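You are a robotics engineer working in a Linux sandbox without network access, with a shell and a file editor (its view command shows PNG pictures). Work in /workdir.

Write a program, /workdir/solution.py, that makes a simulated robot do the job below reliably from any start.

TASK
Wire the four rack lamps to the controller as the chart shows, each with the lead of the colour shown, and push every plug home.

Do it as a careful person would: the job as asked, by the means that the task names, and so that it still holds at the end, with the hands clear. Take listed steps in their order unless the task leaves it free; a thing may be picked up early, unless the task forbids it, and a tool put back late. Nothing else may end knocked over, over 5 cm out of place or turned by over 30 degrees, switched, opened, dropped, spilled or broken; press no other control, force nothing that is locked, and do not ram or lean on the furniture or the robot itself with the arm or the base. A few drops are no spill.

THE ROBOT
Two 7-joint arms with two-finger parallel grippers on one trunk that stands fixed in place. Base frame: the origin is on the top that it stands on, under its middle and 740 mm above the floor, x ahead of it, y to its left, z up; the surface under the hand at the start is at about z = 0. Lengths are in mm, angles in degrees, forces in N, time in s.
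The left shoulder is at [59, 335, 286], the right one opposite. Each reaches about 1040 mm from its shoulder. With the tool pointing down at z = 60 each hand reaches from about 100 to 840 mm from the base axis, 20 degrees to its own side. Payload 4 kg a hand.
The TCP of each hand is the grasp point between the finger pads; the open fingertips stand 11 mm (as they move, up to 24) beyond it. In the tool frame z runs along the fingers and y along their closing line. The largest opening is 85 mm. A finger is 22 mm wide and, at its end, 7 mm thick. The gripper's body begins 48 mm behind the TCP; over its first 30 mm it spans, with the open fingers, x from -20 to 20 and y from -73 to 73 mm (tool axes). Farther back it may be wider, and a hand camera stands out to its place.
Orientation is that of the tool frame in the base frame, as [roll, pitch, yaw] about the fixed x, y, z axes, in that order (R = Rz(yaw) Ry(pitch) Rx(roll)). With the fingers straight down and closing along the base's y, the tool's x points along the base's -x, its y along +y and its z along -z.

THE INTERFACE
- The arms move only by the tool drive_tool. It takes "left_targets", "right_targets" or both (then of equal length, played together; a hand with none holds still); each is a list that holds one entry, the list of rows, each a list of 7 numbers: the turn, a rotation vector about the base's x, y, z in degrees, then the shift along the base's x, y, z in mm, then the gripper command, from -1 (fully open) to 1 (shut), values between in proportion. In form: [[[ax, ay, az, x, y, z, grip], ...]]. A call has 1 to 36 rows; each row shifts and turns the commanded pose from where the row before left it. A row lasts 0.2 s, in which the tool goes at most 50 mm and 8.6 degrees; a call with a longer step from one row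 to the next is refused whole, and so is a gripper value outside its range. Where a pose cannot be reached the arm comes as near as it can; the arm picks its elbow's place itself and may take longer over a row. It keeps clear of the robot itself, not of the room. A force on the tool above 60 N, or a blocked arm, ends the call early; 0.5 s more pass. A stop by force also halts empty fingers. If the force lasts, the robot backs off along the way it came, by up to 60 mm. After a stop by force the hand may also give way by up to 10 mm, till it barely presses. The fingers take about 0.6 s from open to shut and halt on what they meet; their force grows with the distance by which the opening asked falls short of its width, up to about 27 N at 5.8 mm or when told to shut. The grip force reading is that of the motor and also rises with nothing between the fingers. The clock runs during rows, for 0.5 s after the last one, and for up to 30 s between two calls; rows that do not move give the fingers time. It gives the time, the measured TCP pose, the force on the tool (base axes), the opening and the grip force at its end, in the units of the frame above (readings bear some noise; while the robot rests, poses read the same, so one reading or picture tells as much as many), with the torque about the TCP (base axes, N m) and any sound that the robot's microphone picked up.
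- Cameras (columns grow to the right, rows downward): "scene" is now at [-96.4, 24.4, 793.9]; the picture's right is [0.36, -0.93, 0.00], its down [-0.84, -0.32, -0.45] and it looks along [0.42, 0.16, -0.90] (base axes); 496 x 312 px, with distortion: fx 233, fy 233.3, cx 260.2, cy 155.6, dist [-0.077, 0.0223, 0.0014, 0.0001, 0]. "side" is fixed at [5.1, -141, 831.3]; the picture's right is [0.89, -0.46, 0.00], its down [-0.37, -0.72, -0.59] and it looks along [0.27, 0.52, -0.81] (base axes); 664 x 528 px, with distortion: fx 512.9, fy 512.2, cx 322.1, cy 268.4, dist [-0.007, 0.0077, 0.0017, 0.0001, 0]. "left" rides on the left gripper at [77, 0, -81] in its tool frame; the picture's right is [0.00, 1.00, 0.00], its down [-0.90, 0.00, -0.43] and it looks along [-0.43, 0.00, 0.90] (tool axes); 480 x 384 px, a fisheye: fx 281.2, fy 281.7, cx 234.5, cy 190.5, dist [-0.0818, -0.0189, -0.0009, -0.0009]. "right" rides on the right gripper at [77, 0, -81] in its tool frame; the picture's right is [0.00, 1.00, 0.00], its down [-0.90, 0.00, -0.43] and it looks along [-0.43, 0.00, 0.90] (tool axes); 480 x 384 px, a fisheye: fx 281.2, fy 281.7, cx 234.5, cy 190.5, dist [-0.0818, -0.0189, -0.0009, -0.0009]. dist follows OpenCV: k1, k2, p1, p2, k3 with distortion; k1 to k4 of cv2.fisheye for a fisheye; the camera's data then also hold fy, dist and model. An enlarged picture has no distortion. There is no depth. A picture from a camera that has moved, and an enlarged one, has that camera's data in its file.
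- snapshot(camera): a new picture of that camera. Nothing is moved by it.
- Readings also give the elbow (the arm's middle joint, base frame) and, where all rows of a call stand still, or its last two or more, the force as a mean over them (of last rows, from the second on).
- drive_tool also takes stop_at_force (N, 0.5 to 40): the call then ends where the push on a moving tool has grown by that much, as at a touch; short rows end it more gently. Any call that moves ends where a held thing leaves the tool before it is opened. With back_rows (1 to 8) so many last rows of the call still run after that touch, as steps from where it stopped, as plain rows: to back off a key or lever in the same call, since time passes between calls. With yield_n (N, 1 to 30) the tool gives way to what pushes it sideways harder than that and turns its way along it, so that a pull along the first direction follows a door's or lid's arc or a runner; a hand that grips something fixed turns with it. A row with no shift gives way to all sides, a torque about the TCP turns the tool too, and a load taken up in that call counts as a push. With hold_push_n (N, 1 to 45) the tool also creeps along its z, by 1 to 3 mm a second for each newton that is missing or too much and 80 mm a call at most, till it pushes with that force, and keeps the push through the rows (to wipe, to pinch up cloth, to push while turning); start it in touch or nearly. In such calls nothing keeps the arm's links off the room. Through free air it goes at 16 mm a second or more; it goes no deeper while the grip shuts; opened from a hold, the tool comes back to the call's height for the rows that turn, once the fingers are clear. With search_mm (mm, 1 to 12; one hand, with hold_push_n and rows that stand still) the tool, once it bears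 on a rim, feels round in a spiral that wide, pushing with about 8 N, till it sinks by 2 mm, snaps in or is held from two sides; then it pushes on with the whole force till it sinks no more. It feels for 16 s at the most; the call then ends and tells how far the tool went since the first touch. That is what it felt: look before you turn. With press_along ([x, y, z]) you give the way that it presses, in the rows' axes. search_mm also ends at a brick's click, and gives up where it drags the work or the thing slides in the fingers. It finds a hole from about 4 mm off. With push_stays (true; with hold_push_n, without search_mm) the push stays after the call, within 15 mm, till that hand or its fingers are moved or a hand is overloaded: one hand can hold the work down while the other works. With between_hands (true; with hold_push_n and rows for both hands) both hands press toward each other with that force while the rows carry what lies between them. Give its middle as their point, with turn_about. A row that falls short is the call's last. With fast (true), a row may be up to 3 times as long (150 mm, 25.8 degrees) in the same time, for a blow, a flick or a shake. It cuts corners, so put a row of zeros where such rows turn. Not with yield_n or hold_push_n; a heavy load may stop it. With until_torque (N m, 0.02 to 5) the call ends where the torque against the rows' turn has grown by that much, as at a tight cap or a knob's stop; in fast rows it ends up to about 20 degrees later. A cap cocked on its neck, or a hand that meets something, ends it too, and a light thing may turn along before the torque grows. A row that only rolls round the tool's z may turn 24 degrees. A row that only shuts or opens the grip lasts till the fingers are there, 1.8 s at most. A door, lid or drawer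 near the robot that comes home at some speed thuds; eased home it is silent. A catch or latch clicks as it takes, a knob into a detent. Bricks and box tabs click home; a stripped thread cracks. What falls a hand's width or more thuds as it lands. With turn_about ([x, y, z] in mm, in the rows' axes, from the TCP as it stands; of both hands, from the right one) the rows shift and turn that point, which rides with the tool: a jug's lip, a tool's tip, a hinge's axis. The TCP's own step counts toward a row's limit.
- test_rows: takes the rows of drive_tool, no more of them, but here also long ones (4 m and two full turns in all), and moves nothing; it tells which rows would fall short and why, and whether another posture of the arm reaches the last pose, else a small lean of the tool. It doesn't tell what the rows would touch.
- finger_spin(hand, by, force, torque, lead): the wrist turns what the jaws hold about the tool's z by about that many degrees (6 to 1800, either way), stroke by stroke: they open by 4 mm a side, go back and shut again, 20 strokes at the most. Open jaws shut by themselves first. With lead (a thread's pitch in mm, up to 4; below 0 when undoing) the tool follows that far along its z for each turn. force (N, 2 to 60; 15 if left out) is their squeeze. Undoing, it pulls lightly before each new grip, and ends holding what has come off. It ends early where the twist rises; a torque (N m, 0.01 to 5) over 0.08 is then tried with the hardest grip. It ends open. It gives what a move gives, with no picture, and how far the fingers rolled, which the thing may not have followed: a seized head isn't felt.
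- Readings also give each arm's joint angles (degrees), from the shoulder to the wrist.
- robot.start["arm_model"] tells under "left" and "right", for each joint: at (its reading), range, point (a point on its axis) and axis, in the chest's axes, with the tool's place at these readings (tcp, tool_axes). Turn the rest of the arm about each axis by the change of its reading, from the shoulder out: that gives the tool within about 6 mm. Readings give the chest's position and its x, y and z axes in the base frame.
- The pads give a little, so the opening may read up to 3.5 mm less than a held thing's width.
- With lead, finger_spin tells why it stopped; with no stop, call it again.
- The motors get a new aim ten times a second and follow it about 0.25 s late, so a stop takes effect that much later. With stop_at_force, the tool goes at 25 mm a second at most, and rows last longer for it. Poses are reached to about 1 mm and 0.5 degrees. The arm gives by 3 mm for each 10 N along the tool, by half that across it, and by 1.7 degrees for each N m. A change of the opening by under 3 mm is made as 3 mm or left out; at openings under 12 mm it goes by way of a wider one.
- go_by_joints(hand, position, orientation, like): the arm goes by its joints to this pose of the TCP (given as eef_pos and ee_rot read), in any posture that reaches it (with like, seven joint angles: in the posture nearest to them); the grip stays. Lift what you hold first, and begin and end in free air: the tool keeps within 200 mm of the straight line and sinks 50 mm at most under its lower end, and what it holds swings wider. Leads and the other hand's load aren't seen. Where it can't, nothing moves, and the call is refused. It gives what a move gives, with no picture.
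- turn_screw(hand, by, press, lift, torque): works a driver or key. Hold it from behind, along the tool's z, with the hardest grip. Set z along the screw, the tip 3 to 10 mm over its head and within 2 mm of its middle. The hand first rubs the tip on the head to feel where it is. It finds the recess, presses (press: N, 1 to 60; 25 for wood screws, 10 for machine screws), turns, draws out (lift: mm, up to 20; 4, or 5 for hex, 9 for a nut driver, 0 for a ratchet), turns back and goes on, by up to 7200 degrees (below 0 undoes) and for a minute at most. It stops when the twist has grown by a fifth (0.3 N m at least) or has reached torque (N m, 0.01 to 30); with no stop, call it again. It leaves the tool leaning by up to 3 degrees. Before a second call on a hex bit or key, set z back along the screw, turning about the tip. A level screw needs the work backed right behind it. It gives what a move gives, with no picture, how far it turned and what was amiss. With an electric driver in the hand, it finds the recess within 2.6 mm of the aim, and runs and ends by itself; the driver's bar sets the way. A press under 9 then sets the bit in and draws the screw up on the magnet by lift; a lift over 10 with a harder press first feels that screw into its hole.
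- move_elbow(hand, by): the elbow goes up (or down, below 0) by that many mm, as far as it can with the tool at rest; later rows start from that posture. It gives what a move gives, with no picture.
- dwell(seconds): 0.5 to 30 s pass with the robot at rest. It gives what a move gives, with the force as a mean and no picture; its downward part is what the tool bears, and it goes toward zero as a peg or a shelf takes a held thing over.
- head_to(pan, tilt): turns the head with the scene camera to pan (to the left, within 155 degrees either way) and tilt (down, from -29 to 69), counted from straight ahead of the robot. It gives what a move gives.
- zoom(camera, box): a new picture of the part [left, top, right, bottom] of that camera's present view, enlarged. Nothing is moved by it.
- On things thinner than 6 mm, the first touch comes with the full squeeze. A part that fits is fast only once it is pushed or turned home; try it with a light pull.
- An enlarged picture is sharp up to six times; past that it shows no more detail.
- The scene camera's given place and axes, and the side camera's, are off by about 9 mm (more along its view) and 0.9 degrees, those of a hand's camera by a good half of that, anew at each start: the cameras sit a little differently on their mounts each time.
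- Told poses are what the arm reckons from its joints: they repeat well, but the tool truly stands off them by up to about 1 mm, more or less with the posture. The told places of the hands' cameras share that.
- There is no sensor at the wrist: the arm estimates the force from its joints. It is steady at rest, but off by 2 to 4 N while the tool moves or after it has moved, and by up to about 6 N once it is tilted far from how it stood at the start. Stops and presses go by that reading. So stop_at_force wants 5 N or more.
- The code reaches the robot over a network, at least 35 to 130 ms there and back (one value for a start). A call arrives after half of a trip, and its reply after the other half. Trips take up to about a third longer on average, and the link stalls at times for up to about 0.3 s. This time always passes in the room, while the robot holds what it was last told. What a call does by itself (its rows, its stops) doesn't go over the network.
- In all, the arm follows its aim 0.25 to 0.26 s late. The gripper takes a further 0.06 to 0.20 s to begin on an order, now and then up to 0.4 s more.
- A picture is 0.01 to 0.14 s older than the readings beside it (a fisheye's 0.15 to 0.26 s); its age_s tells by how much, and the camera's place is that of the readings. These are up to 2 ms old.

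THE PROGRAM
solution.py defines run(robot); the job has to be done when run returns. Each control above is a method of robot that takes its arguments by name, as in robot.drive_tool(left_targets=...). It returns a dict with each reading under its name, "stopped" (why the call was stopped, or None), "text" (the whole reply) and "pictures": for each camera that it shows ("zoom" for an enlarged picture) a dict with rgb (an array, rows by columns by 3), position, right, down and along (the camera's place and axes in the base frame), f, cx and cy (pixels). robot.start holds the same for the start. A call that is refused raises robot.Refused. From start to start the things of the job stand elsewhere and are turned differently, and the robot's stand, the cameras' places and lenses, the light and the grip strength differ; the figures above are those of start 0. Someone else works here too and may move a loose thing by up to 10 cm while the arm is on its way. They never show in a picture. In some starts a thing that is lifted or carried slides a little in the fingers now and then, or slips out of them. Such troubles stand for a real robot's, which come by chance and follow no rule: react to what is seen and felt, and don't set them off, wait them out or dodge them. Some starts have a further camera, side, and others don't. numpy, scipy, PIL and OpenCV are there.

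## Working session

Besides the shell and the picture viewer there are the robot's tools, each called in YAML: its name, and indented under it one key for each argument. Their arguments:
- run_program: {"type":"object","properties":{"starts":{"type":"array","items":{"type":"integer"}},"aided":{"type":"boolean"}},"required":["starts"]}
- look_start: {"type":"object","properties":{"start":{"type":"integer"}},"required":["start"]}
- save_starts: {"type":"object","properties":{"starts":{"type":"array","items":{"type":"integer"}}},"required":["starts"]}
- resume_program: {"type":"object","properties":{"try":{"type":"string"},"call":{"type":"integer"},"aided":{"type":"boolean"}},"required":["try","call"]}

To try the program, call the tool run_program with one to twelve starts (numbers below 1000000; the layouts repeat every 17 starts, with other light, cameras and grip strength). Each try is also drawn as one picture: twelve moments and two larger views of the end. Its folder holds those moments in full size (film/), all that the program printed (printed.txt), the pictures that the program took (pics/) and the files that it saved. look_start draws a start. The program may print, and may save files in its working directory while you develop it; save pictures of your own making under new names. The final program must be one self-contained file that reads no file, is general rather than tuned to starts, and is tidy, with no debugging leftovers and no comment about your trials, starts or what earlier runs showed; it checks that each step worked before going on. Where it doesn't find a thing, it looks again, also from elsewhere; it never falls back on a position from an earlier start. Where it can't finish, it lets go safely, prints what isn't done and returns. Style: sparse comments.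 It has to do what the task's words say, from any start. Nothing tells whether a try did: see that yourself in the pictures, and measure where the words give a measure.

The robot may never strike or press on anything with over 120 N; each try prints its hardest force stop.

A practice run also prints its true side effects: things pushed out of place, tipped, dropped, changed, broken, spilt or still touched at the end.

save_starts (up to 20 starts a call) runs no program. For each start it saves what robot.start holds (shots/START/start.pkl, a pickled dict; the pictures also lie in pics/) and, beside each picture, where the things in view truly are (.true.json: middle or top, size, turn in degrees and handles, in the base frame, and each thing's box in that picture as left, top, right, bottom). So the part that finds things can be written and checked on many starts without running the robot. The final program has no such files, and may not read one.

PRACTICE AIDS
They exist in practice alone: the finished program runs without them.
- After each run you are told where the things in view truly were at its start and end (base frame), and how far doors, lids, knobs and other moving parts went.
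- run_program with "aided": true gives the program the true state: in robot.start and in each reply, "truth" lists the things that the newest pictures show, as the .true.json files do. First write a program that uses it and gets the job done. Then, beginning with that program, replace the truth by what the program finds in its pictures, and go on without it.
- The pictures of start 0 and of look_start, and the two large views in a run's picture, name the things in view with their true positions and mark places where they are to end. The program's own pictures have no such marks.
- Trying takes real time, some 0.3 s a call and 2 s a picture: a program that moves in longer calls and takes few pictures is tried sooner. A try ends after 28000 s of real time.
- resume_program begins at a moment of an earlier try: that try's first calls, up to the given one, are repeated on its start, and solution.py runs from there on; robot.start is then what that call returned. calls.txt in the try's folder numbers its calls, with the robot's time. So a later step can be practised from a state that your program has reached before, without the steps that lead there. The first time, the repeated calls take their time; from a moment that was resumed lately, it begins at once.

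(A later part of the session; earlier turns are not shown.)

View /workdir/v/m.png

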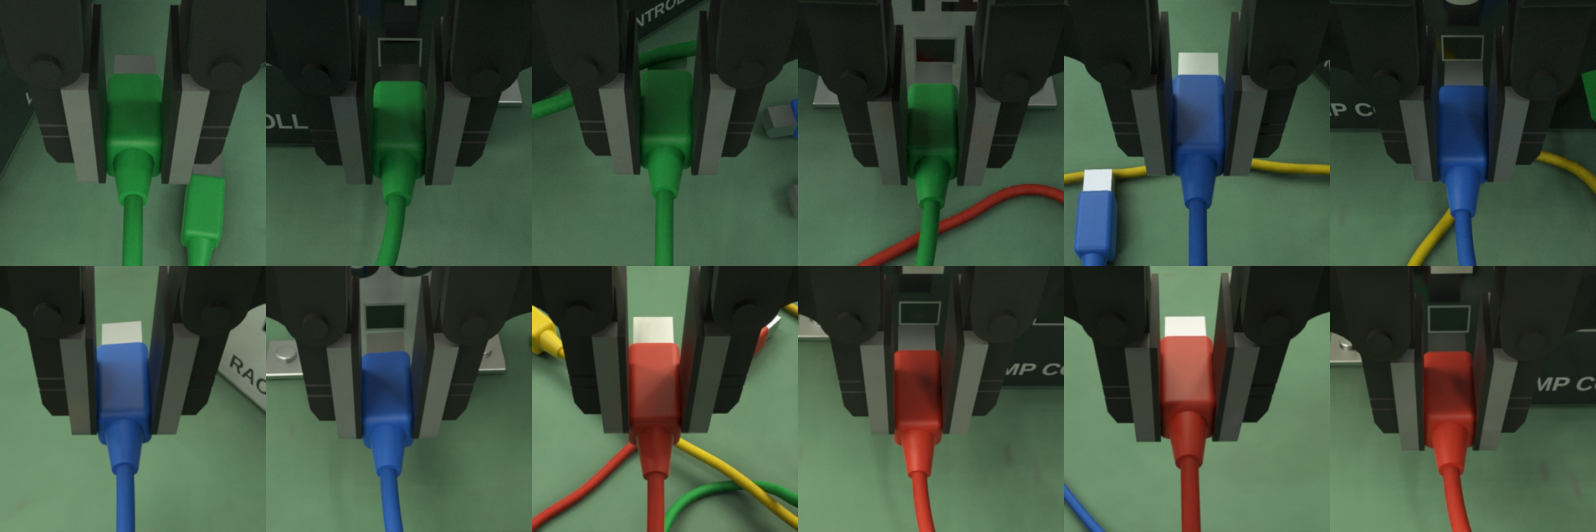

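```bash
cd /workdir && ls && wc -l src/* && cat src/a_base.py src/b_arm.py
```

```text
build.sh
dv.py
he7.npy
kin.py
lg.sh
lib.py
m1.py
m2.py
mont.py
old
pics
runs
shots
solution.py
src
start0
t1.py
t10.py
t2.py
t3.py
t4.py
t5.py
t6.py
t6b.py
t7.py
t8.py
t9.py
tr.py
v
x2.py
x3.py
x4.py
x5.py
xlib.py
  184 src/a_base.py
  282 src/b_arm.py
  149 src/c_rack.py
  219 src/d_plugs.py
  223 src/e_survey.py
  101 src/f_grasp.py
  354 src/g_job.py
   40 src/z_dev.py
 1552 total
"""Wires the rack lamps to the controller as the wiring chart shows.

Lengths are in mm, angles in degrees. A plug's frame lies in the middle of its body,
with x towards the nose and z up. A socket's frame lies in its mouth, with x inwards.
"""
import contextlib
import itertools
from dataclasses import dataclass

import cv2
import numpy as np
from scipy import ndimage, optimize
from scipy.spatial.transform import Rotation

UP = np.array([0.0, 0.0, 1.0])
FINGERS_DOWN = np.diag([-1.0, 1.0, -1.0])

# Sizes of the parts.
BODY = np.array([28.0, 15.0, 14.0])
BODY_ROUNDING = 2.3
NOSE = np.array([13.0, 12.0, 8.0])
RELIEF_LENGTH, RELIEF_RADII = 12.0, (5.2, 3.4)
CORD_RADIUS = 2.25
TIP = BODY[0] / 2 + NOSE[0]
MOUTH = np.array([13.0, 9.0])
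SOCKET_HEIGHT = 45.0
PORT_PITCH = 48.0
DOME_HEIGHT = 105.0
BOX_HEIGHT, LAMP_WIDTH, CONTROLLER_WIDTH = 86.0, 64.0, 206.0

TRAVEL_HEIGHT = 190.0
CARRY_HEIGHT = 75.0
CORD_STEP = 6.0
NO_WAY = 1000.0

# Colours, as shares of red, green and blue.
BENCH_COLOUR = np.array([0.298, 0.397, 0.305])
COLOURS = {"red": np.array([0.61, 0.22, 0.17]), "yellow": np.array([0.47, 0.42, 0.11]),
           "blue": np.array([0.165, 0.305, 0.53]), "green": np.array([0.205, 0.535, 0.26])}


class Trouble(Exception):
    """A step did not work."""


# ---------------------------------------------------------------- geometry

def unit(v):
    return v / np.linalg.norm(v, axis=-1, keepdims=True)


def wrap(angle):
    return (angle + 180.0) % 360.0 - 180.0


def turn(rotvec):
    return Rotation.from_rotvec(rotvec, degrees=True).as_matrix()


def rotvec(matrix):
    return Rotation.from_matrix(matrix).as_rotvec(degrees=True)


def axes(heading, pitch=0.0, roll=0.0):
    """Frame whose x points along the heading, raised by pitch."""
    return Rotation.from_euler("ZYX", [heading, -pitch, roll], degrees=True).as_matrix()


def hand_axes(heading, tilt=0.0, lean=0.0):
    """Fingers down, camera behind; tilt swings the tips forward, lean to the left."""
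    return axes(heading, 0.0, lean) @ axes(0.0, tilt) @ FINGERS_DOWN


def heading_of(v):
    return float(np.degrees(np.arctan2(v[1], v[0])))


@dataclass
class Pose:
    p: np.ndarray
    R: np.ndarray

    def __matmul__(self, other):
        return Pose(self.p + self.R @ other.p, self.R @ other.R)

    def inverse(self):
        return Pose(-self.R.T @ self.p, self.R.T)

    def to_world(self, points):
        return np.asarray(points, float) @ self.R.T + self.p

    def to_local(self, points):
        return (np.asarray(points, float) - self.p) @ self.R

    def shifted(self, d):
        return Pose(self.p + d, self.R)

    def at_height(self, z):
        return Pose(np.array([self.p[0], self.p[1], z]), self.R)

    @property
    def heading(self):
        return heading_of(self.R[:, 0])


def between(start, targets, step=15.0, angle=4.0):
    """Evenly spaced poses along straight moves from start through the targets."""
    poses = []
    for target in targets:
        shift, spin = target.p - start.p, rotvec(target.R @ start.R.T)
        n = int(max(np.linalg.norm(shift) / step, np.linalg.norm(spin) / angle)) + 1
        poses += [Pose(start.p + shift * k / n, turn(spin * k / n) @ start.R) for k in range(1, n + 1)]
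        start = target
    return poses


def box_corners(pose, half):
    return pose.to_world(np.array(list(itertools.product((-1, 1), repeat=3))) * half)


def box_distance(points, pose, half):
    d = np.abs(pose.to_local(points)) - half
    return np.linalg.norm(np.maximum(d, 0), axis=-1) + np.minimum(d.max(axis=-1), 0)


# ---------------------------------------------------------------- cameras

class View:
    """A picture with its camera, whose told place is corrected by the mount error."""

    def __init__(self, picture, error=np.zeros(6), pose=None):
        self.picture = picture
        self.rgb = picture["rgb"]
        told = np.column_stack([picture[k] for k in ("right", "down", "along")])
        self.told = pose or Pose(np.array(picture["position"], float), turn(rotvec(told)))
        self.correct(error)
        self.focal = np.array([picture["f"], picture.get("fy", picture["f"])])
        self.centre = np.array([picture["cx"], picture["cy"]])
        self.size = np.array(self.rgb.shape[1::-1])

    def correct(self, error):
        self.pose = self.told @ Pose(error[:3], turn(error[3:]))

    def project(self, points):
        c = self.pose.to_local(points)
        xy = c[..., :2] / np.maximum(c[..., 2:], 1e-3)
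        r = np.maximum(np.linalg.norm(xy, axis=-1, keepdims=True), 1e-9)
        k = self.picture.get("dist")
        if self.picture.get("model") == "fisheye":
            t = np.minimum(np.arctan(r), 1.3)
            xy = xy / r * t * (1 + k[0] * t ** 2 + k[1] * t ** 4 + k[2] * t ** 6 + k[3] * t ** 8)
        elif k is not None:
            xy = xy * (1 + k[0] * r ** 2 + k[1] * r ** 4 + k[4] * r ** 6)
        return xy * self.focal + self.centre

    def rays(self, pixels):
        xy = (np.asarray(pixels, float) - self.centre) / self.focal
        k = self.picture.get("dist")
        if k is not None:
            undo = cv2.fisheye.undistortPoints if self.picture["model"] == "fisheye" else cv2.undistortPoints
            xy = undo(xy.reshape(-1, 1, 2), np.eye(3), np.asarray(k, float)).reshape(xy.shape)
        return unit(np.concatenate([xy, np.ones_like(xy[..., :1])], axis=-1)) @ self.pose.R.T

    def at_height(self, pixels, z):
        d = self.rays(pixels)
        return self.pose.p + d * (z - self.pose.p[2]) / np.minimum(d[..., 2:], -1e-6)

    def sees(self, points, margin=0.0):
        uv = self.project(points)
        return np.all((uv >= margin) & (uv <= self.size - 1 - margin), axis=-1)

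    def sample(self, image, points):
        uv = np.clip(self.project(points), -10, 3000).astype(np.float32)
        return cv2.remap(image, uv[..., 0], uv[..., 1], cv2.INTER_LINEAR)

    def box_round(self, points, margin=0.0):
        """The part of the picture that holds the points."""
        uv = np.clip(self.project(points), 0, self.size - 1)
        low, high = uv.min(axis=0), uv.max(axis=0)
        half = np.minimum(np.maximum((high - low) / 2 + margin, self.size / 12), (self.size - 1) / 2)
        middle = np.clip((low + high) / 2, half, self.size - 1 - half)
        return [float(v) for v in (*(middle - half), *(middle + half))]


# ---------------------------------------------------------------- arms

def fingertip(gap):
    """How far the fingertips stand beyond the TCP."""
    return np.sqrt(57.5 ** 2 - (gap / 2 - 5.7) ** 2) - 33.0


def hand_outline(gap):
    """Points on the outside of the hand, in the tool frame."""
    tip, inner = fingertip(gap), gap / 2
    profile = np.array([(11, inner + 7.5, tip), (11, inner + 7.5, tip - 13), (11, inner + 14, tip - 19),
                        (12, inner + 17, tip - 34), (19, inner + 32, tip - 48), (20, 67, -60), (22, 67, -80)])
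    along = np.linspace(0, len(profile) - 1, 19)
    profile = np.column_stack([np.interp(along, range(len(profile)), c) for c in profile.T])
    points = [profile * [sx, sy, 1] for sx in (-1, 0, 1) for sy in (-1, 1)]
    points += [[(sx * 11, sy * inner, tip) for sx in (-1, 0, 1) for sy in (-1, 1)]]
    points += [[(sx * 20, sy * 15, z) for sx in (-1, 1) for sy in (-1, 0, 1) for z in (-25, -45, -65)]]
    ring = np.radians(np.arange(0, 360, 30))
    points += [np.column_stack([r * np.cos(ring), r * np.sin(ring), np.full(12, z)])
               for r, z in ((42, -78), (62, -100), (62, -130), (50, -180), (50, -240), (55, -310))]
    points += [np.array(list(itertools.product((62, 83, 104), (-17, 0, 17), (-73, -112))))]
    return np.vstack(points).astype(float)


class Kinematics:
    """The arm's joints, for many postures at once."""

    def __init__(self, model, chest):
        self.zero = np.array(model["at"], float)
        self.limits = np.array(model["range"], float)
        self.points = chest.to_world(model["point"])
        self.axes = unit(np.array(model["axis"])) @ chest.R.T
        self.tool = chest @ Pose(np.array(model["tcp"]), turn(rotvec(np.array(model["tool_axes"]).T)))
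        self.shoulder = self.points[1]
        self.wrist = self.tool.to_local(self.points[5])
        self.cross = np.array([np.cross(np.eye(3), a) for a in self.axes])

    def forward(self, q):
        R, t = np.tile(np.eye(3), (len(q), 1, 1)), np.zeros((len(q), 3))
        points, spins = [], []
        for angle, point, axis, K in zip(np.radians(q - self.zero).T, self.points, self.axes, self.cross):
            points.append(R @ point + t)
            spins.append(R @ axis)
            a = angle[:, None, None]
            R = R @ (np.eye(3) + np.sin(a) * K + (1 - np.cos(a)) * (K @ K))
            t = points[-1] - R @ point
        return R @ self.tool.p + t, R @ self.tool.R, np.stack(points, 1), np.stack(spins, 1)

    def step(self, q, pose):
        """One least-motion step towards the pose, which is how the arm itself follows rows."""
        p, R, points, spins = self.forward(q)
        J = np.concatenate([np.cross(spins, p[:, None] - points) / 300, spins], axis=2)
        error = np.hstack([(pose.p - p) / 300, np.radians(rotvec(pose.R @ R.transpose(0, 2, 1)))])
        dq = np.degrees(J @ np.linalg.solve(J.transpose(0, 2, 1) @ J + 1e-4 * np.eye(6), error[..., None]))[..., 0]
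        dq /= np.maximum(np.abs(dq).max(axis=1, keepdims=True) / 25, 1)
        return q + dq, 300 * np.linalg.norm(error, axis=1)

    def postures(self, pose, count=120):
        low, high = np.array([[-90, 5, -70, 50, -180, -90, -180], [90, 60, 70, 135, 180, 90, 180]])
        q = np.random.default_rng(0).uniform(low, high, (count, 7))
        for _ in range(24):
            q, miss = self.step(q, pose)
        q = wrap(q)
        return q[(miss < 0.5) & np.all((q > self.limits[:, 0]) & (q < self.limits[:, 1]), axis=1)]

    def strain(self, q, left_bound):
        """Cost of postures: near a joint's end, or with the elbow swung aside, far out or near the head's pole."""
        margin = np.minimum(q - self.limits[:, 0], self.limits[:, 1] - q)
        margin[:, 3] = np.minimum(2.5 * (self.limits[3, 1] - q[:, 3]), q[:, 3] - 12)
        joints = self.forward(q)[2]
        elbow = joints[:, 3]
        pole = np.hypot(np.maximum(elbow[:, 0], 0), elbow[:, 1])
        room = np.stack([elbow[:, 2] - 400, left_bound - 70 - elbow[:, 1], elbow[:, 1] + 600,
                         elbow[:, 0] + 40, pole - 130], axis=1) / 3
        margin = np.hstack([margin, room])
        aside = (unit(np.cross(joints[:, 5] - self.shoulder, UP)) * (elbow - self.shoulder)).sum(axis=1)
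        return (np.maximum(22 - margin, 0) ** 2).sum(axis=1) / 60 + (aside / 170) ** 2 + NO_WAY * (margin < 4).any(axis=1)

    def follow(self, q, poses, left_bound):
        """Postures after following the poses, and the cost of the way."""
        worst, travel = self.strain(q, left_bound), np.zeros(len(q))
        for pose in poses:
            before = q
            q = self.step(self.step(q, pose)[0], pose)[0]
            q, miss = self.step(q, pose)
            swing = np.abs(q - before).max(axis=1)
            worst = np.maximum(worst, self.strain(q, left_bound) + NO_WAY * (miss > 1) + np.maximum(swing - 9, 0))
            travel += swing
        return q, worst + travel / 200


class Room:
    """What the hands keep clear of: the boxes, the chart behind them and the wall at the bench's left end."""

    def __init__(self):
        self.boxes = []
        self.front = 380.0
        self.left_bound = 550.0

    def clearance(self, points, boxes=()):
        """Least distance to the fixed things, over the last axis of points."""
        back = np.maximum(self.front + 75 + 0.55 * points[..., 2] - points[..., 0], points[..., 2] - 290)
        distances = [back, self.left_bound + 20 - points[..., 1]]
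        distances += [box_distance(points, *box) for box in (*self.boxes, *boxes)]
        return np.min(distances, axis=0).min(axis=-1)


class Arm:
    def __init__(self, link, room, side):
        self.link, self.room, self.side = link, room, side
        start = link.state
        chest = Pose(np.array(start["chest position"], float), np.array(start["chest axes"], float).T)
        self.kinematics = Kinematics(start["arm_model"][side], chest)
        self.aim = self.pose
        self.opening = self.gap
        self.lens = start["pictures"][side]
        self.mount = self.pose.inverse() @ View(self.lens).pose
        self.mount_error = np.zeros(6)

    @property
    def pose(self):
        state = self.link.state
        return Pose(np.array(state[self.side + "_eef_pos"], float),
                    Rotation.from_euler("xyz", state[self.side + "_ee_rot"], degrees=True).as_matrix())

    @property
    def joints(self):
        return np.array(self.link.state[self.side + "_joint angles"], float)

    @property
    def gap(self):
        return self.link.state[self.side + "_finger_gap"]

    @property
    def force(self):
        return np.array(self.link.state[self.side + "_force"], float)

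    def play(self, poses, rest=0, **options):
        """Drives through the poses, one a row. Tells whether the rows ran to their end."""
        grip = float(np.clip(1 - self.opening / 42.5, -1, 1))
        poses = list(poses) + [poses[-1] if poses else self.aim] * rest
        for first in range(0, len(poses), 36):
            rows = []
            for pose in poses[first:first + 36]:
                rows.append([*map(float, rotvec(pose.R @ self.aim.R.T)), *map(float, pose.p - self.aim.p), grip])
                self.aim = pose
            reply = self.link.call("drive_tool", **{self.side + "_targets": [rows]}, **options)
            if reply["stopped"] or "out of reach" in reply["text"]:
                self.aim = self.pose
                return False
        return True

    def move(self, *targets, step=35.0, rest=0, **options):
        return self.play(between(self.aim, targets, step, 7.0), rest, **options)

    def go(self, *targets, **options):
        if not self.move(*targets, **options):
            raise Trouble(f"the {self.side} hand did not get where it was going")

    def settle(self, target):
        """Comes to rest right at the target, in free air."""
        self.go(target, rest=2)
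        self.aim = self.pose
        if np.linalg.norm(self.aim.p - target.p) > 0.5:
            self.go(target, rest=2)

    def set_gap(self, gap):
        self.opening = gap
        self.play([], rest=2)

    def spans(self, targets):
        """A quick test of the wrist's distance from the shoulder."""
        wrists = np.array([t.to_world(self.kinematics.wrist) for t in targets])
        distance = np.linalg.norm(wrists - self.kinematics.shoulder, axis=1)
        return distance.min() > 248 and distance.max() < 728

    def way_cost(self, targets):
        """Cost of following the targets from the present posture."""
        poses = between(self.aim, targets, 25.0, 6.0)
        return float(self.kinematics.follow(self.joints[None], poses, self.room.left_bound)[1][0])

    def best_postures(self, targets):
        """Postures at the first target with the cost of going on through the others."""
        q = self.kinematics.postures(targets[0]) if self.spans(targets) else np.zeros((0, 7))
        if not len(q):
            return q, np.zeros(0)
        return q, self.kinematics.follow(q, between(targets[0], targets[1:], 25.0, 6.0), self.room.left_bound)[1]

    def least_cost(self, targets):
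        return float(self.best_postures(targets)[1].min(initial=NO_WAY))

    def swing_is_clear(self, q):
        way = self.joints + np.linspace(0, 1, 24)[:, None] * (q - self.joints)
        p, R, joints, _ = self.kinematics.forward(way)
        points = np.einsum("nij,kj->nki", R, hand_outline(self.gap)) + p[:, None]
        low = min(points[0, :, 2].min(), points[-1, :, 2].min(), 150.0) - 25
        clear = self.room.clearance(points)
        elbow = joints[:, 3]
        return (points[..., 2].min() > low and clear.min() > min(clear[0], clear[-1], 40.0) - 10
                and elbow[:, 1].max() < max(self.room.left_bound - 70, elbow[0, 1] + 5) and elbow[:, 2].min() > 400)

    def rise(self):
        """Draws the fingers out along their length and goes up to where the hand can travel."""
        if self.aim.p[2] < TRAVEL_HEIGHT - 1:
            out = self.aim.shifted(-self.aim.R[:, 2] * np.clip(110 - self.aim.p[2], 0, 50))
            self.go(out, out.at_height(TRAVEL_HEIGHT))

    def travel(self, targets):
        """Goes over the first target and down to it, in a posture that suits the later ones."""
        self.rise()
        targets = [targets[0].at_height(max(targets[0].p[2], TRAVEL_HEIGHT)), *targets]
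        direct = self.way_cost(targets)
        q, cost = self.best_postures(targets)
        cost = cost + np.abs(q - self.joints).max(axis=1, initial=0) / 120
        for k in np.argsort(cost)[:25]:
            if cost[k] > min(direct - 2, NO_WAY / 2):
                break
            if self.swing_is_clear(q[k]) and self.swing(targets[0], q[k]):
                break
        if self.way_cost(targets[:2]) > NO_WAY / 2:
            raise Trouble(f"the {self.side} hand finds no way")
        self.go(*targets[:2])

    def park(self, place):
        self.rise()
        poses = [Pose(place, hand_axes(heading)) for heading in range(-150, 180, 30)]
        costs = [self.way_cost([pose]) for pose in poses]
        self.travel([poses[np.argmin(costs) if min(costs) < NO_WAY / 2 else len(poses) // 2]])

    def swing(self, pose, q):
        angles = Rotation.from_matrix(pose.R).as_euler("xyz", degrees=True)
        try:
            reply = self.link.call("go_by_joints", hand=self.side, position=pose.p.tolist(),
                                   orientation=angles.tolist(), like=q.tolist())
        except self.link.refused:
            return False
        arrived = not reply["stopped"] and np.linalg.norm(self.pose.p - pose.p) < 4
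        self.aim = pose if arrived else self.pose
        if not arrived:
            raise Trouble(f"the {self.side} arm was stopped on its way")
        return True

    def look(self, points, margin=5.0):
        """An enlarged picture of the points."""
        box = View(self.lens, self.mount_error, self.pose @ self.mount).box_round(points, margin)
        return View(self.link.call("zoom", camera=self.side, box=box)["pictures"]["zoom"], self.mount_error)


class Head:
    def __init__(self, link):
        self.link = link
        self.picture = link.state["pictures"]["scene"]
        self.mount_error = np.zeros(6)

    @property
    def view(self):
        return View(self.picture, self.mount_error)

    def turn_to(self, pan, tilt):
        self.link.call("head_to", pan=float(pan), tilt=float(tilt))
        self.picture = self.link.call("snapshot", camera="scene")["pictures"]["scene"]

    def look(self, points, margin=2.0):
        box = self.view.box_round(points, margin)
        return View(self.link.call("zoom", camera="scene", box=box)["pictures"]["zoom"], self.mount_error)


class Link:
    """The robot, its newest readings and what it has heard."""

    def __init__(self, robot):
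        self.robot, self.refused = robot, robot.Refused
        self.state = dict(robot.start)
        self.heard = []

    def call(self, name, **arguments):
        reply = getattr(self.robot, name)(**arguments)
        self.state.update(reply)
        self.heard += [line for line in reply["text"].splitlines() if line.startswith("heard")]
        return reply
```

```bash
cd /workdir && cat src/g_job.py src/z_dev.py
```

```text
# ---------------------------------------------------------------- the job

class Job(Station):
    MISS_OFFSETS = [(0, 0), (0, 2.2), (0, -2.2), (2.0, 0), (-2.0, 0)]

    def __init__(self, robot):
        super().__init__(robot)
        self.plugs, self.sights = [], []
        self.failed = []

    def sight(self, camera, points):
        view = camera.look(points)
        key = getattr(camera, "side", "head")
        if key not in self.bench:
            self.bench[key] = bench_colour(next(View(picture) for arm, picture, _, _ in self.sightings if arm is camera))
        return Sight(view, self.bench[key])

    def open_sockets(self, colour):
        return [s for s in self.sockets if s.colour == colour and not s.plugged]

    def obstacles(self, but=None):
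        poses = [s.home for s in self.sockets if s.plugged] + [p.pose for p in self.plugs if p is not but]
        return [(pose, np.array([TIP, BODY[1] / 2, BODY[2] / 2])) for pose in poses]

    def wire(self):
        for _ in range(45):
            try:
                if all(s.plugged for s in self.sockets):
                    self.check_all()
                    if all(s.plugged for s in self.sockets):
                        return
                self.find_plugs()
                self.work_on_next_lead()
            except Trouble as trouble:
                print(f"Trying again: {trouble}.")
                self.let_go()

    def let_go(self):
        """Lays down whatever a hand holds and lifts the hand clear."""
        for arm in self.working:
            if arm.opening < 10 and arm.gap > 0.7:
                place = np.array([min(arm.aim.p[0], self.room.front - 90), arm.aim.p[1], arm.aim.p[2]])
                arm.move(Pose(place, arm.aim.R), stop_at_force=10)
                arm.move(arm.aim.at_height(tip_drop(arm.aim.R, 30) + 4), stop_at_force=6)
            if arm.opening < 10:
                arm.set_gap(30)
            with contextlib.suppress(Trouble):
                arm.rise()

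    # ---- finding and choosing

    def find_plugs(self):
        front = self.room.front
        self.sights, found = [], []
        for y in self.middle + np.array([-340, 0, 340]):
            low, high = np.array([front - 350, y - 190, 0]), np.array([front + 50, y + 190, 0])
            sight = self.sight(self.head, box_corners(Pose((low + high) / 2, np.eye(3)), (high - low) / 2 + [0, 20, 0]))
            for socket in self.sockets:
                if socket.plugged:
                    sight.shares[socket.colour] = sight.shares[socket.colour] * ~silhouette(sight.view, socket.home, 2.0)
            self.sights.append(sight)
            found += [plug for colour in COLOURS if self.open_sockets(colour) for plug in sight.plugs(colour, low, high)
                      if self.room.clearance(plug.pose.p[None]) > 2]
        self.plugs = [plug for colour in COLOURS
                      for plug in distinct([p for p in found if p.colour == colour])[:len(self.open_sockets(colour))]]
        log("PLUGS", [(p.colour, desc(p.pose)[[0, 1, 3]], round(p.score, 2)) for p in self.plugs])  #D

    def failures(self, plug):
        return sum(colour == plug.colour and np.linalg.norm(place - plug.pose.p) < 20 for colour, place in self.failed)

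    def work_on_next_lead(self):
        def urgency(colour):
            plugs = [p for p in self.plugs if p.colour == colour]
            failures = sum(c == colour for c, _ in self.failed)
            return (failures // 4, len(self.open_sockets(colour)), any(map(is_covered, plugs)),
                    -max(p.pose.p[0] for p in plugs))

        if not self.plugs:
            raise Trouble("no loose plug was found")
        colour = min({p.colour for p in self.plugs}, key=urgency)
        plugs = sorted((p for p in self.plugs if p.colour == colour), key=lambda p: -p.pose.p[0])
        grasps = {p: [] if is_covered(p) or self.failures(p) > 1 else body_grasps(self.room, p, self.obstacles(p))
                  for p in plugs}
        sockets = sorted(self.open_sockets(colour), key=lambda s: not s.framed)
        log("LEAD", colour, [(desc(p.pose)[[0, 1, 3]], is_covered(p), [round(g.cost, 1) for g in grasps[p]]) for p in plugs])  #D
        plug = next((p for p in plugs if not grasps[p]), None)
        try:
            if plug:
                return self.tow(plug, sockets)
            for socket, plug in itertools.product(sockets, plugs):
                arm, grasp = self.choose(grasps[plug], self.way_in(socket))
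                if arm:
                    return self.plug_in(arm, plug, grasp, socket)
            plug = plugs[0]
            self.relay(plug, grasps[plug], sockets)
        except Trouble:
            self.failed.append((colour, plug.pose.p))
            raise

    def way_in(self, socket):
        return [socket.plug_at(-35).at_height(CARRY_HEIGHT), socket.plug_at(-22), socket.home]

    def carry_way(self, grasp, goals):
        """The hand's way from a grasp: out, up, across to the held thing's first goal, and through the others."""
        out = grasp.hand.shifted(-grasp.hand.R[:, 2] * 18)
        thing = out @ grasp.held
        lifted = Pose(np.array([min(thing.p[0], self.room.front - 62), thing.p[1], goals[0].p[2]]), thing.R)
        return [out, grasp.upright_at(lifted), grasp.upright_at(goals[0])] + [g @ grasp.held.inverse() for g in goals[1:]]

    def choose(self, grasps, goals):
        """The arm and the grasp that serve best to bring a thing through the goals."""
        best = (40.0, None, None)
        for grasp, arm in itertools.product(grasps, self.arms):
            cost = grasp.cost + (0 if arm in self.working else 1.5)
            way = self.carry_way(grasp, goals)
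            if cost < best[0] - 1 and arm.spans(grasp.approach + way) and self.is_clear(way):
                best = min(best, (cost + arm.least_cost(grasp.approach + way), arm, grasp), key=lambda option: option[0])
        log("  choose", round(best[0], 1), best[1] and best[1].side) if best[1] else 0  #D
        return best[1:]

    def is_clear(self, way):
        points = [pose.to_world(hand_outline(15)) for pose in between(way[0], way[1:], 25.0, 15.0)]
        return self.room.clearance(np.vstack(points)) > 3

    def free_spots(self, plug, sockets, least_move=45.0):
        """Poses in the open to which a plug can be drawn backwards, and from where a hand can plug it in."""
        footprint = patch(np.arange(-40, 31, 2.0), np.arange(-24, 25, 2.0), 0)
        spots = []
        for x, y in itertools.product(self.room.front - np.arange(95, 230, 22), self.middle + np.arange(-300, 301, 25)):
            back = plug.pose.p - [x, y, plug.pose.p[2]]
            sight = self.sights[int(np.clip(round((y - self.middle) / 340), -1, 1)) + 1]
            for heading in {heading_of(back), 0.0} if least_move == 0 else [heading_of(back)]:
                spot = Pose(np.array([x, y, BODY[2] / 2]), axes(heading))
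                if np.linalg.norm(back) > least_move:
                    clutter = (sight.read(sight.leads, spot.to_world(footprint)) > 0.3).mean()
                    turning = abs(wrap(heading - plug.pose.heading)) + abs(heading)
                    spots.append((np.linalg.norm(back) / 60 + 40 * clutter + turning / 90, spot))
        for _, spot in sorted(spots, key=lambda option: option[0]):
            grasps = [Grasp(spot @ held.inverse(), held, 30, 0) for held in (plug_in_hand(-5, t, 21) for t in (12, 6))]
            if any(arm.least_cost(grasp.approach + self.carry_way(grasp, self.way_in(socket))) < 15
                   for grasp in grasps for socket in sockets for arm in self.arms):
                yield spot

    # ---- taking and moving

    def locate(self, arm, plug):
        """Looks at a lying plug with the hand's camera."""
        sight = self.sight(arm, box_corners(Pose(plug.pose.p, arm.aim.R), [48, 42, 0]))
        share = sight.shares[plug.colour]
        for socket in self.sockets:
            if socket.plugged and socket.colour == plug.colour:
                share *= ~silhouette(sight.view, socket.home, 1.0)
        headings = plug.pose.heading + np.arange(-32, 33, 8)
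        guess, score = match_plug(sight.view, share, plug.pose.p, 12, headings)
        pose, support = fit_plug([(sight.view, share)], guess.at_height(8.0), [6, 6, 3, 7, 8, 10], guess)
        log("  locate", desc(pose), round(score, 2), round(support, 2))  #D
        if support < 0.5 or pose.p[2] < 3:
            raise Trouble(f"the {plug.colour} plug is not where it was")
        plug.pose, plug.sight = pose.at_height(max(pose.p[2], BODY[2] / 2)), sight

    def grip(self, arm, grasp, low, high):
        arm.settle(grasp.approach[1])
        arm.move(grasp.hand.shifted(-grasp.hand.R[:, 2] * 16))
        arm.move(grasp.hand, step=3, stop_at_force=9)
        if (grasp.hand.p - arm.pose.p) @ grasp.hand.R[:, 2] > 3.5:
            raise Trouble("the fingers met something on their way down")
        arm.set_gap(0)
        log("  grip gap", arm.gap, self.link.state[arm.side + "_finger_force"])  #D
        if not low < arm.gap < high:
            arm.set_gap(grasp.opening)
            raise Trouble("the fingers did not close on what they should")

    def take(self, arm, plug, grasp, goals):
        """Looks closely, grips the plug's body and carries it to the first goal. Gives its pose in the hand."""
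        self.use(arm)
        arm.opening = grasp.opening
        arm.travel(grasp.approach + self.carry_way(grasp, goals))
        for stage in (0, 1):
            arm.go(grasp.approach[stage], rest=2)
            self.locate(arm, plug)
            options = [] if is_covered(plug) else body_grasps(self.room, plug, self.obstacles(plug))
            best = (60.0, None)
            for option in options:
                way = self.carry_way(option, goals)
                if option.cost < best[0] - 0.5 and arm.spans(option.approach + way) and self.is_clear(way):
                    best = min(best, (option.cost + arm.way_cost(option.approach[1:] + way), option), key=lambda o: o[0])
            log("  options", len(options), round(best[0], 1), best[1] and (round(best[1].cost, 1), desc(best[1].hand)))  #D
            grasp = best[1]
            if not grasp:
                self.failed.append((plug.colour, plug.pose.p))
                raise Trouble(f"the {plug.colour} plug cannot be gripped as it lies")
            arm.opening = grasp.opening
        self.grip(arm, grasp, 11.0, 16.3)
        self.carry(arm, self.carry_way(grasp, goals)[:2])
        grasp.held = self.measure_held(arm, plug.colour, grasp.held)[0]
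        self.carry(arm, self.carry_way(grasp, goals)[2:3])
        return grasp.held

    def carry(self, arm, targets):
        if not arm.move(*targets, step=8.0, stop_at_force=10) or arm.gap < 0.7:
            raise Trouble("the lead slipped out of the fingers" if arm.gap < 0.7 else "the lead caught on something")

    def measure_held(self, arm, colour, held, also=()):
        """The pose in the hand of the plug that it holds, and the view that shows it."""
        arm.play([], rest=1)
        expected = arm.pose @ held
        sight = self.sight(arm, np.vstack([box_corners(expected, [36, 14, 10]), *also]))
        best = (None, 0.0)
        for shift, pitch in [(0, 0), *itertools.product((0, -6, 6), (-15, 15)), (-6, 0), (6, 0), (-12, 0), (12, 0)]:
            start = expected @ Pose(np.array([shift, 0.0, 0.0]), axes(0, pitch))
            fit = fit_plug([(sight.view, sight.shares[colour])], expected, [4, 0.8, 2.5, 1, 8, 1.5], start)
            best = max(best, fit, key=lambda option: option[1])
            if best[1] > 0.8:
                break
        log("  held", best[0] and desc(expected.inverse() @ best[0]), round(best[1], 2), "gap", arm.gap)  #D
        if best[1] < 0.45:
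            raise Trouble(f"the {colour} plug does not sit well in the fingers")
        return arm.pose.inverse() @ best[0], sight.view

    def lay_down(self, arm, target, opening):
        arm.move(target, step=5.0, stop_at_force=7)
        arm.set_gap(opening)
        arm.rise()

    def relay(self, plug, grasps, sockets):
        """Moves a plug by its body to a spot from where it can be plugged in."""
        for spot in itertools.islice(self.free_spots(plug, sockets, 0), 40):
            goals = [spot.at_height(45), spot.shifted(1.5 * UP)]
            arm, grasp = self.choose(grasps, goals)
            if arm:
                log("RELAY", arm.side, desc(spot))  #D
                held = self.take(arm, plug, grasp, goals)
                return self.lay_down(arm, goals[1] @ held.inverse(), 30)
        self.tow(plug, sockets)

    def tow(self, plug, sockets):
        """Pinches a plug's cord and draws the plug into the open."""
        sight = self.sight(self.head, box_corners(plug.pose @ Pose(np.array([-90.0, 0, 0]), np.eye(3)), [140, 120, 0]))
        start = plug.pose @ Pose(np.array([-BODY[0] / 2 - RELIEF_LENGTH, 0, 0]), np.eye(3))
        frames = sight.follow_cord(plug.colour, Pose(start.p, axes(start.heading)))
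        grasps = cord_grasps(self.room, sight, plug.colour, frames, self.obstacles())
        grasps = grasps[2 * (self.failures(plug) // 3):][:8]
        spots = list(itertools.islice(self.free_spots(plug, sockets), 12))
        log("TOW", len(frames), [(g.behind, round(g.cost, 1)) for g in grasps], len(spots))  #D
        for spot, grasp in itertools.product(spots, grasps):
            end = (spot @ Pose(np.array([-grasp.behind, 0, 0]), np.eye(3))).at_height(CORD_RADIUS + 3)
            goals = [end.at_height(25), end]
            arm = end.p[0] > 120 and self.choose([grasp], goals)[0]
            if arm:
                break
        else:
            raise Trouble(f"the {plug.colour} lead cannot be taken anywhere")
        log("  tow", arm.side, grasp.behind, desc(grasp.hand), "to", desc(spot))  #D
        self.use(arm)
        arm.opening = grasp.opening
        arm.travel(grasp.approach + self.carry_way(grasp, goals))
        arm.go(grasp.approach[1], rest=2)
        frame = grasp.hand @ grasp.held
        frame, seen = self.sight(arm, box_corners(frame, [35, 35, 0])).centre_on_cord(plug.colour, frame, 8.0)
        grasp.hand = frame @ grasp.held.inverse()
        log("  cord", desc(frame), round(seen, 2))  #D
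        if seen < 0.5 or free_way(self.room, grasp.hand, grasp.opening, self.obstacles()) < 1:
            raise Trouble(f"the {plug.colour} cord is not where it was")
        self.grip(arm, grasp, 0.7, 7.0)
        way = self.carry_way(grasp, goals)
        self.carry(arm, way[:-1])
        self.lay_down(arm, way[-1], grasp.opening)

    # ---- plugging in

    def plug_in(self, arm, plug, grasp, socket):
        log("PLUG IN", plug.colour, socket, arm.side, desc(grasp.hand))  #D
        goals = self.way_in(socket)
        held = self.take(arm, plug, grasp, goals)
        self.carry(arm, [goals[1] @ held.inverse()])
        for aside, up in self.MISS_OFFSETS:
            held, mouth = self.line_up(arm, socket, held)
            if self.push_home(arm, mouth @ Pose(np.array([0, aside, up]), np.eye(3)), held):
                break
        else:
            raise Trouble(f"the {plug.colour} plug does not go into {socket}")
        arm.set_gap(30)
        arm.go(arm.aim.shifted(-arm.aim.R[:, 2] * 40), rest=2)
        socket.plugged = True
        self.check(arm, socket)
        arm.rise()

    def line_up(self, arm, socket, held):
        """Brings the held plug right before the socket. Gives its pose in the hand and the mouth's pose."""
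        for _ in range(3):
            arm.settle(socket.plug_at(-10) @ held.inverse())
            before = held
            held, view = self.measure_held(arm, socket.colour, held, [box_corners(socket.pose, [0, 16, 14])])
            change = before.inverse() @ held
            if np.linalg.norm(change.to_world([TIP, 0, 0]) - [TIP, 0, 0]) < 2.5:
                break
        mouth, pixel = socket.pose, sight_socket(view, socket.pose, socket.framed, (3, 3))
        if pixel is not None:
            ray = view.rays(pixel)
            mouth = Pose(view.pose.p + ray * ((mouth.p - view.pose.p) @ ray), mouth.R)
        log("  mouth", pixel is not None, (mouth.p - socket.pose.p).round(2))  #D
        home = mouth @ Pose(np.array([NOSE[0] - TIP, 0, 0]), np.eye(3)) @ held.inverse()
        if self.room.clearance(home.to_world(hand_outline(arm.gap))) < 0.5:
            raise Trouble(f"the {socket.colour} plug has slid too far in the fingers")
        return held, mouth

    def push_home(self, arm, mouth, held):
        """Pushes the plug in, a little at a time. Tells whether it went in."""
        def hand_at(depth):
            return mouth @ Pose(np.array([depth - TIP, 0, 0]), np.eye(3)) @ held.inverse()

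        arm.settle(hand_at(-3))
        rest, heard = arm.force, len(self.link.heard)
        for asked in range(3, 37, 3):
            arm.move(hand_at(asked), step=2.0)
            depth = mouth.to_local((arm.pose @ held).to_world([TIP, 0, 0]))[0]
            push = (rest - arm.force) @ mouth.R[:, 0]
            log("    push", asked, round(depth, 1), round(push, 1), self.link.heard[heard:])  #D
            if push > 10 and depth < 2.5:
                arm.move(hand_at(-8), step=4.0)
                return False
            if any("snap" in sound for sound in self.link.heard[heard:]) or push > 33:
                break
        arm.move(hand_at(depth), step=4.0)
        return True

    def check(self, arm, socket):
        """Looks whether a socket's plug sits right against the face."""
        sight = self.sight(arm, box_corners(socket.home, [36, 20, 15]))
        fits = [fit_plug([(sight.view, sight.shares[socket.colour])], socket.home, [8, 0.7, 0.6, 1, 1.5, 1.5],
                         socket.plug_at(depth)) for depth in (NOSE[0], 8.0, 3.0)]
        pose, support = max(fits, key=lambda fit: fit[1])
        log("  check", socket, desc(socket.home.inverse() @ pose), round(support, 2))  #D
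        socket.plugged = support > 0.4 and socket.home.to_local(pose.p)[0] > -2.2

    def check_all(self):
        pass

    def report(self):
        for socket in self.sockets:
            if not socket.plugged:
                print(f"Not done: no {socket.colour or 'matching'} plug is home in {socket}.")


def run(robot):
    job = Job(robot)
    try:
        job.survey()
        log("SURVEY", [(s.colour, s.pose.p.round(1)) for s in job.sockets], job.boxes[2].pose.heading, [a.mount_error.round(1) for a in job.arms])  #D
        job.wire()
    except Trouble as trouble:
        print(f"The job is not done: {trouble}.")
    job.let_go()
    job.report()

# ---- DEV
import pickle as _pk, time as _tm, os as _os
np.set_printoptions(precision=2, suppress=True, linewidth=250)
def desc(p): return np.r_[p.p, Rotation.from_matrix(p.R).as_euler('ZYX', degrees=True)].round(1)
def log(*a):
    with open('log.txt', 'a') as f: print(*a, file=f)
_print = print
def print(*a, **k):
    if 'file' not in k: return log('>>>', *a)
    _print(*a, **k)
_call = Link.call
_LOG = []
def _dev_call(self, name, **a):
    t = _tm.time()
    try:
        r = _call(self, name, **a)
    except Exception as e:
        log('      REFUSED', name, str(e)[:200]); raise
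    n = len(_LOG) + 1
    _LOG.append(name)
    if name in ('drive_tool', 'go_by_joints'):
        h = a.get('hand') or ('left' if 'left_targets' in a else 'right')
        extra = [l[:130] for l in r['text'].split('\n') if not l.startswith(('left_', 'right_', 'chest', 'head', 'clock')) and 'allow a turn' not in l]
        log('      #%d %s %s t=%.0f' % (n, name[:2], h[0], r['clock']), r[h + '_eef_pos'], [round(v) for v in r[h + '_ee_rot']], 'F', r[h + '_force'], 'g', r[h + '_finger_gap'], 'q', [round(v) for v in r[h + '_joint angles']], ('!! ' + str(extra)) if extra else '')
    elif r.get('pictures'):
        for c, p in r['pictures'].items():
            with open('p%03d.pkl' % n, 'wb') as f:
                q = dict(p); q['rgb'] = cv2.imencode('.png', p['rgb'][..., ::-1])[1]
                J = _JOB[0]
                err = {'scene': J.head.mount_error, **{x.side: x.mount_error for x in J.arms}}[a.get('camera', 'scene')]
                _pk.dump(dict(picture=q, camera=a.get('camera'), truth=r.get('truth'), err=err, bench=J.bench, state={k: v for k, v in self.state.items() if k not in ('pictures', 'text', 'truth')}), f)
        log('      #%d %s %s' % (n, name, a.get('camera')), p['rgb'].shape[:2], round(p['f']))
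    return r
Link.call = _dev_call
_JOB = []
_init = Job.__init__
def _dev_init(self, robot):
    _JOB.append(self); _init(self, robot)
Job.__init__ = _dev_init
```

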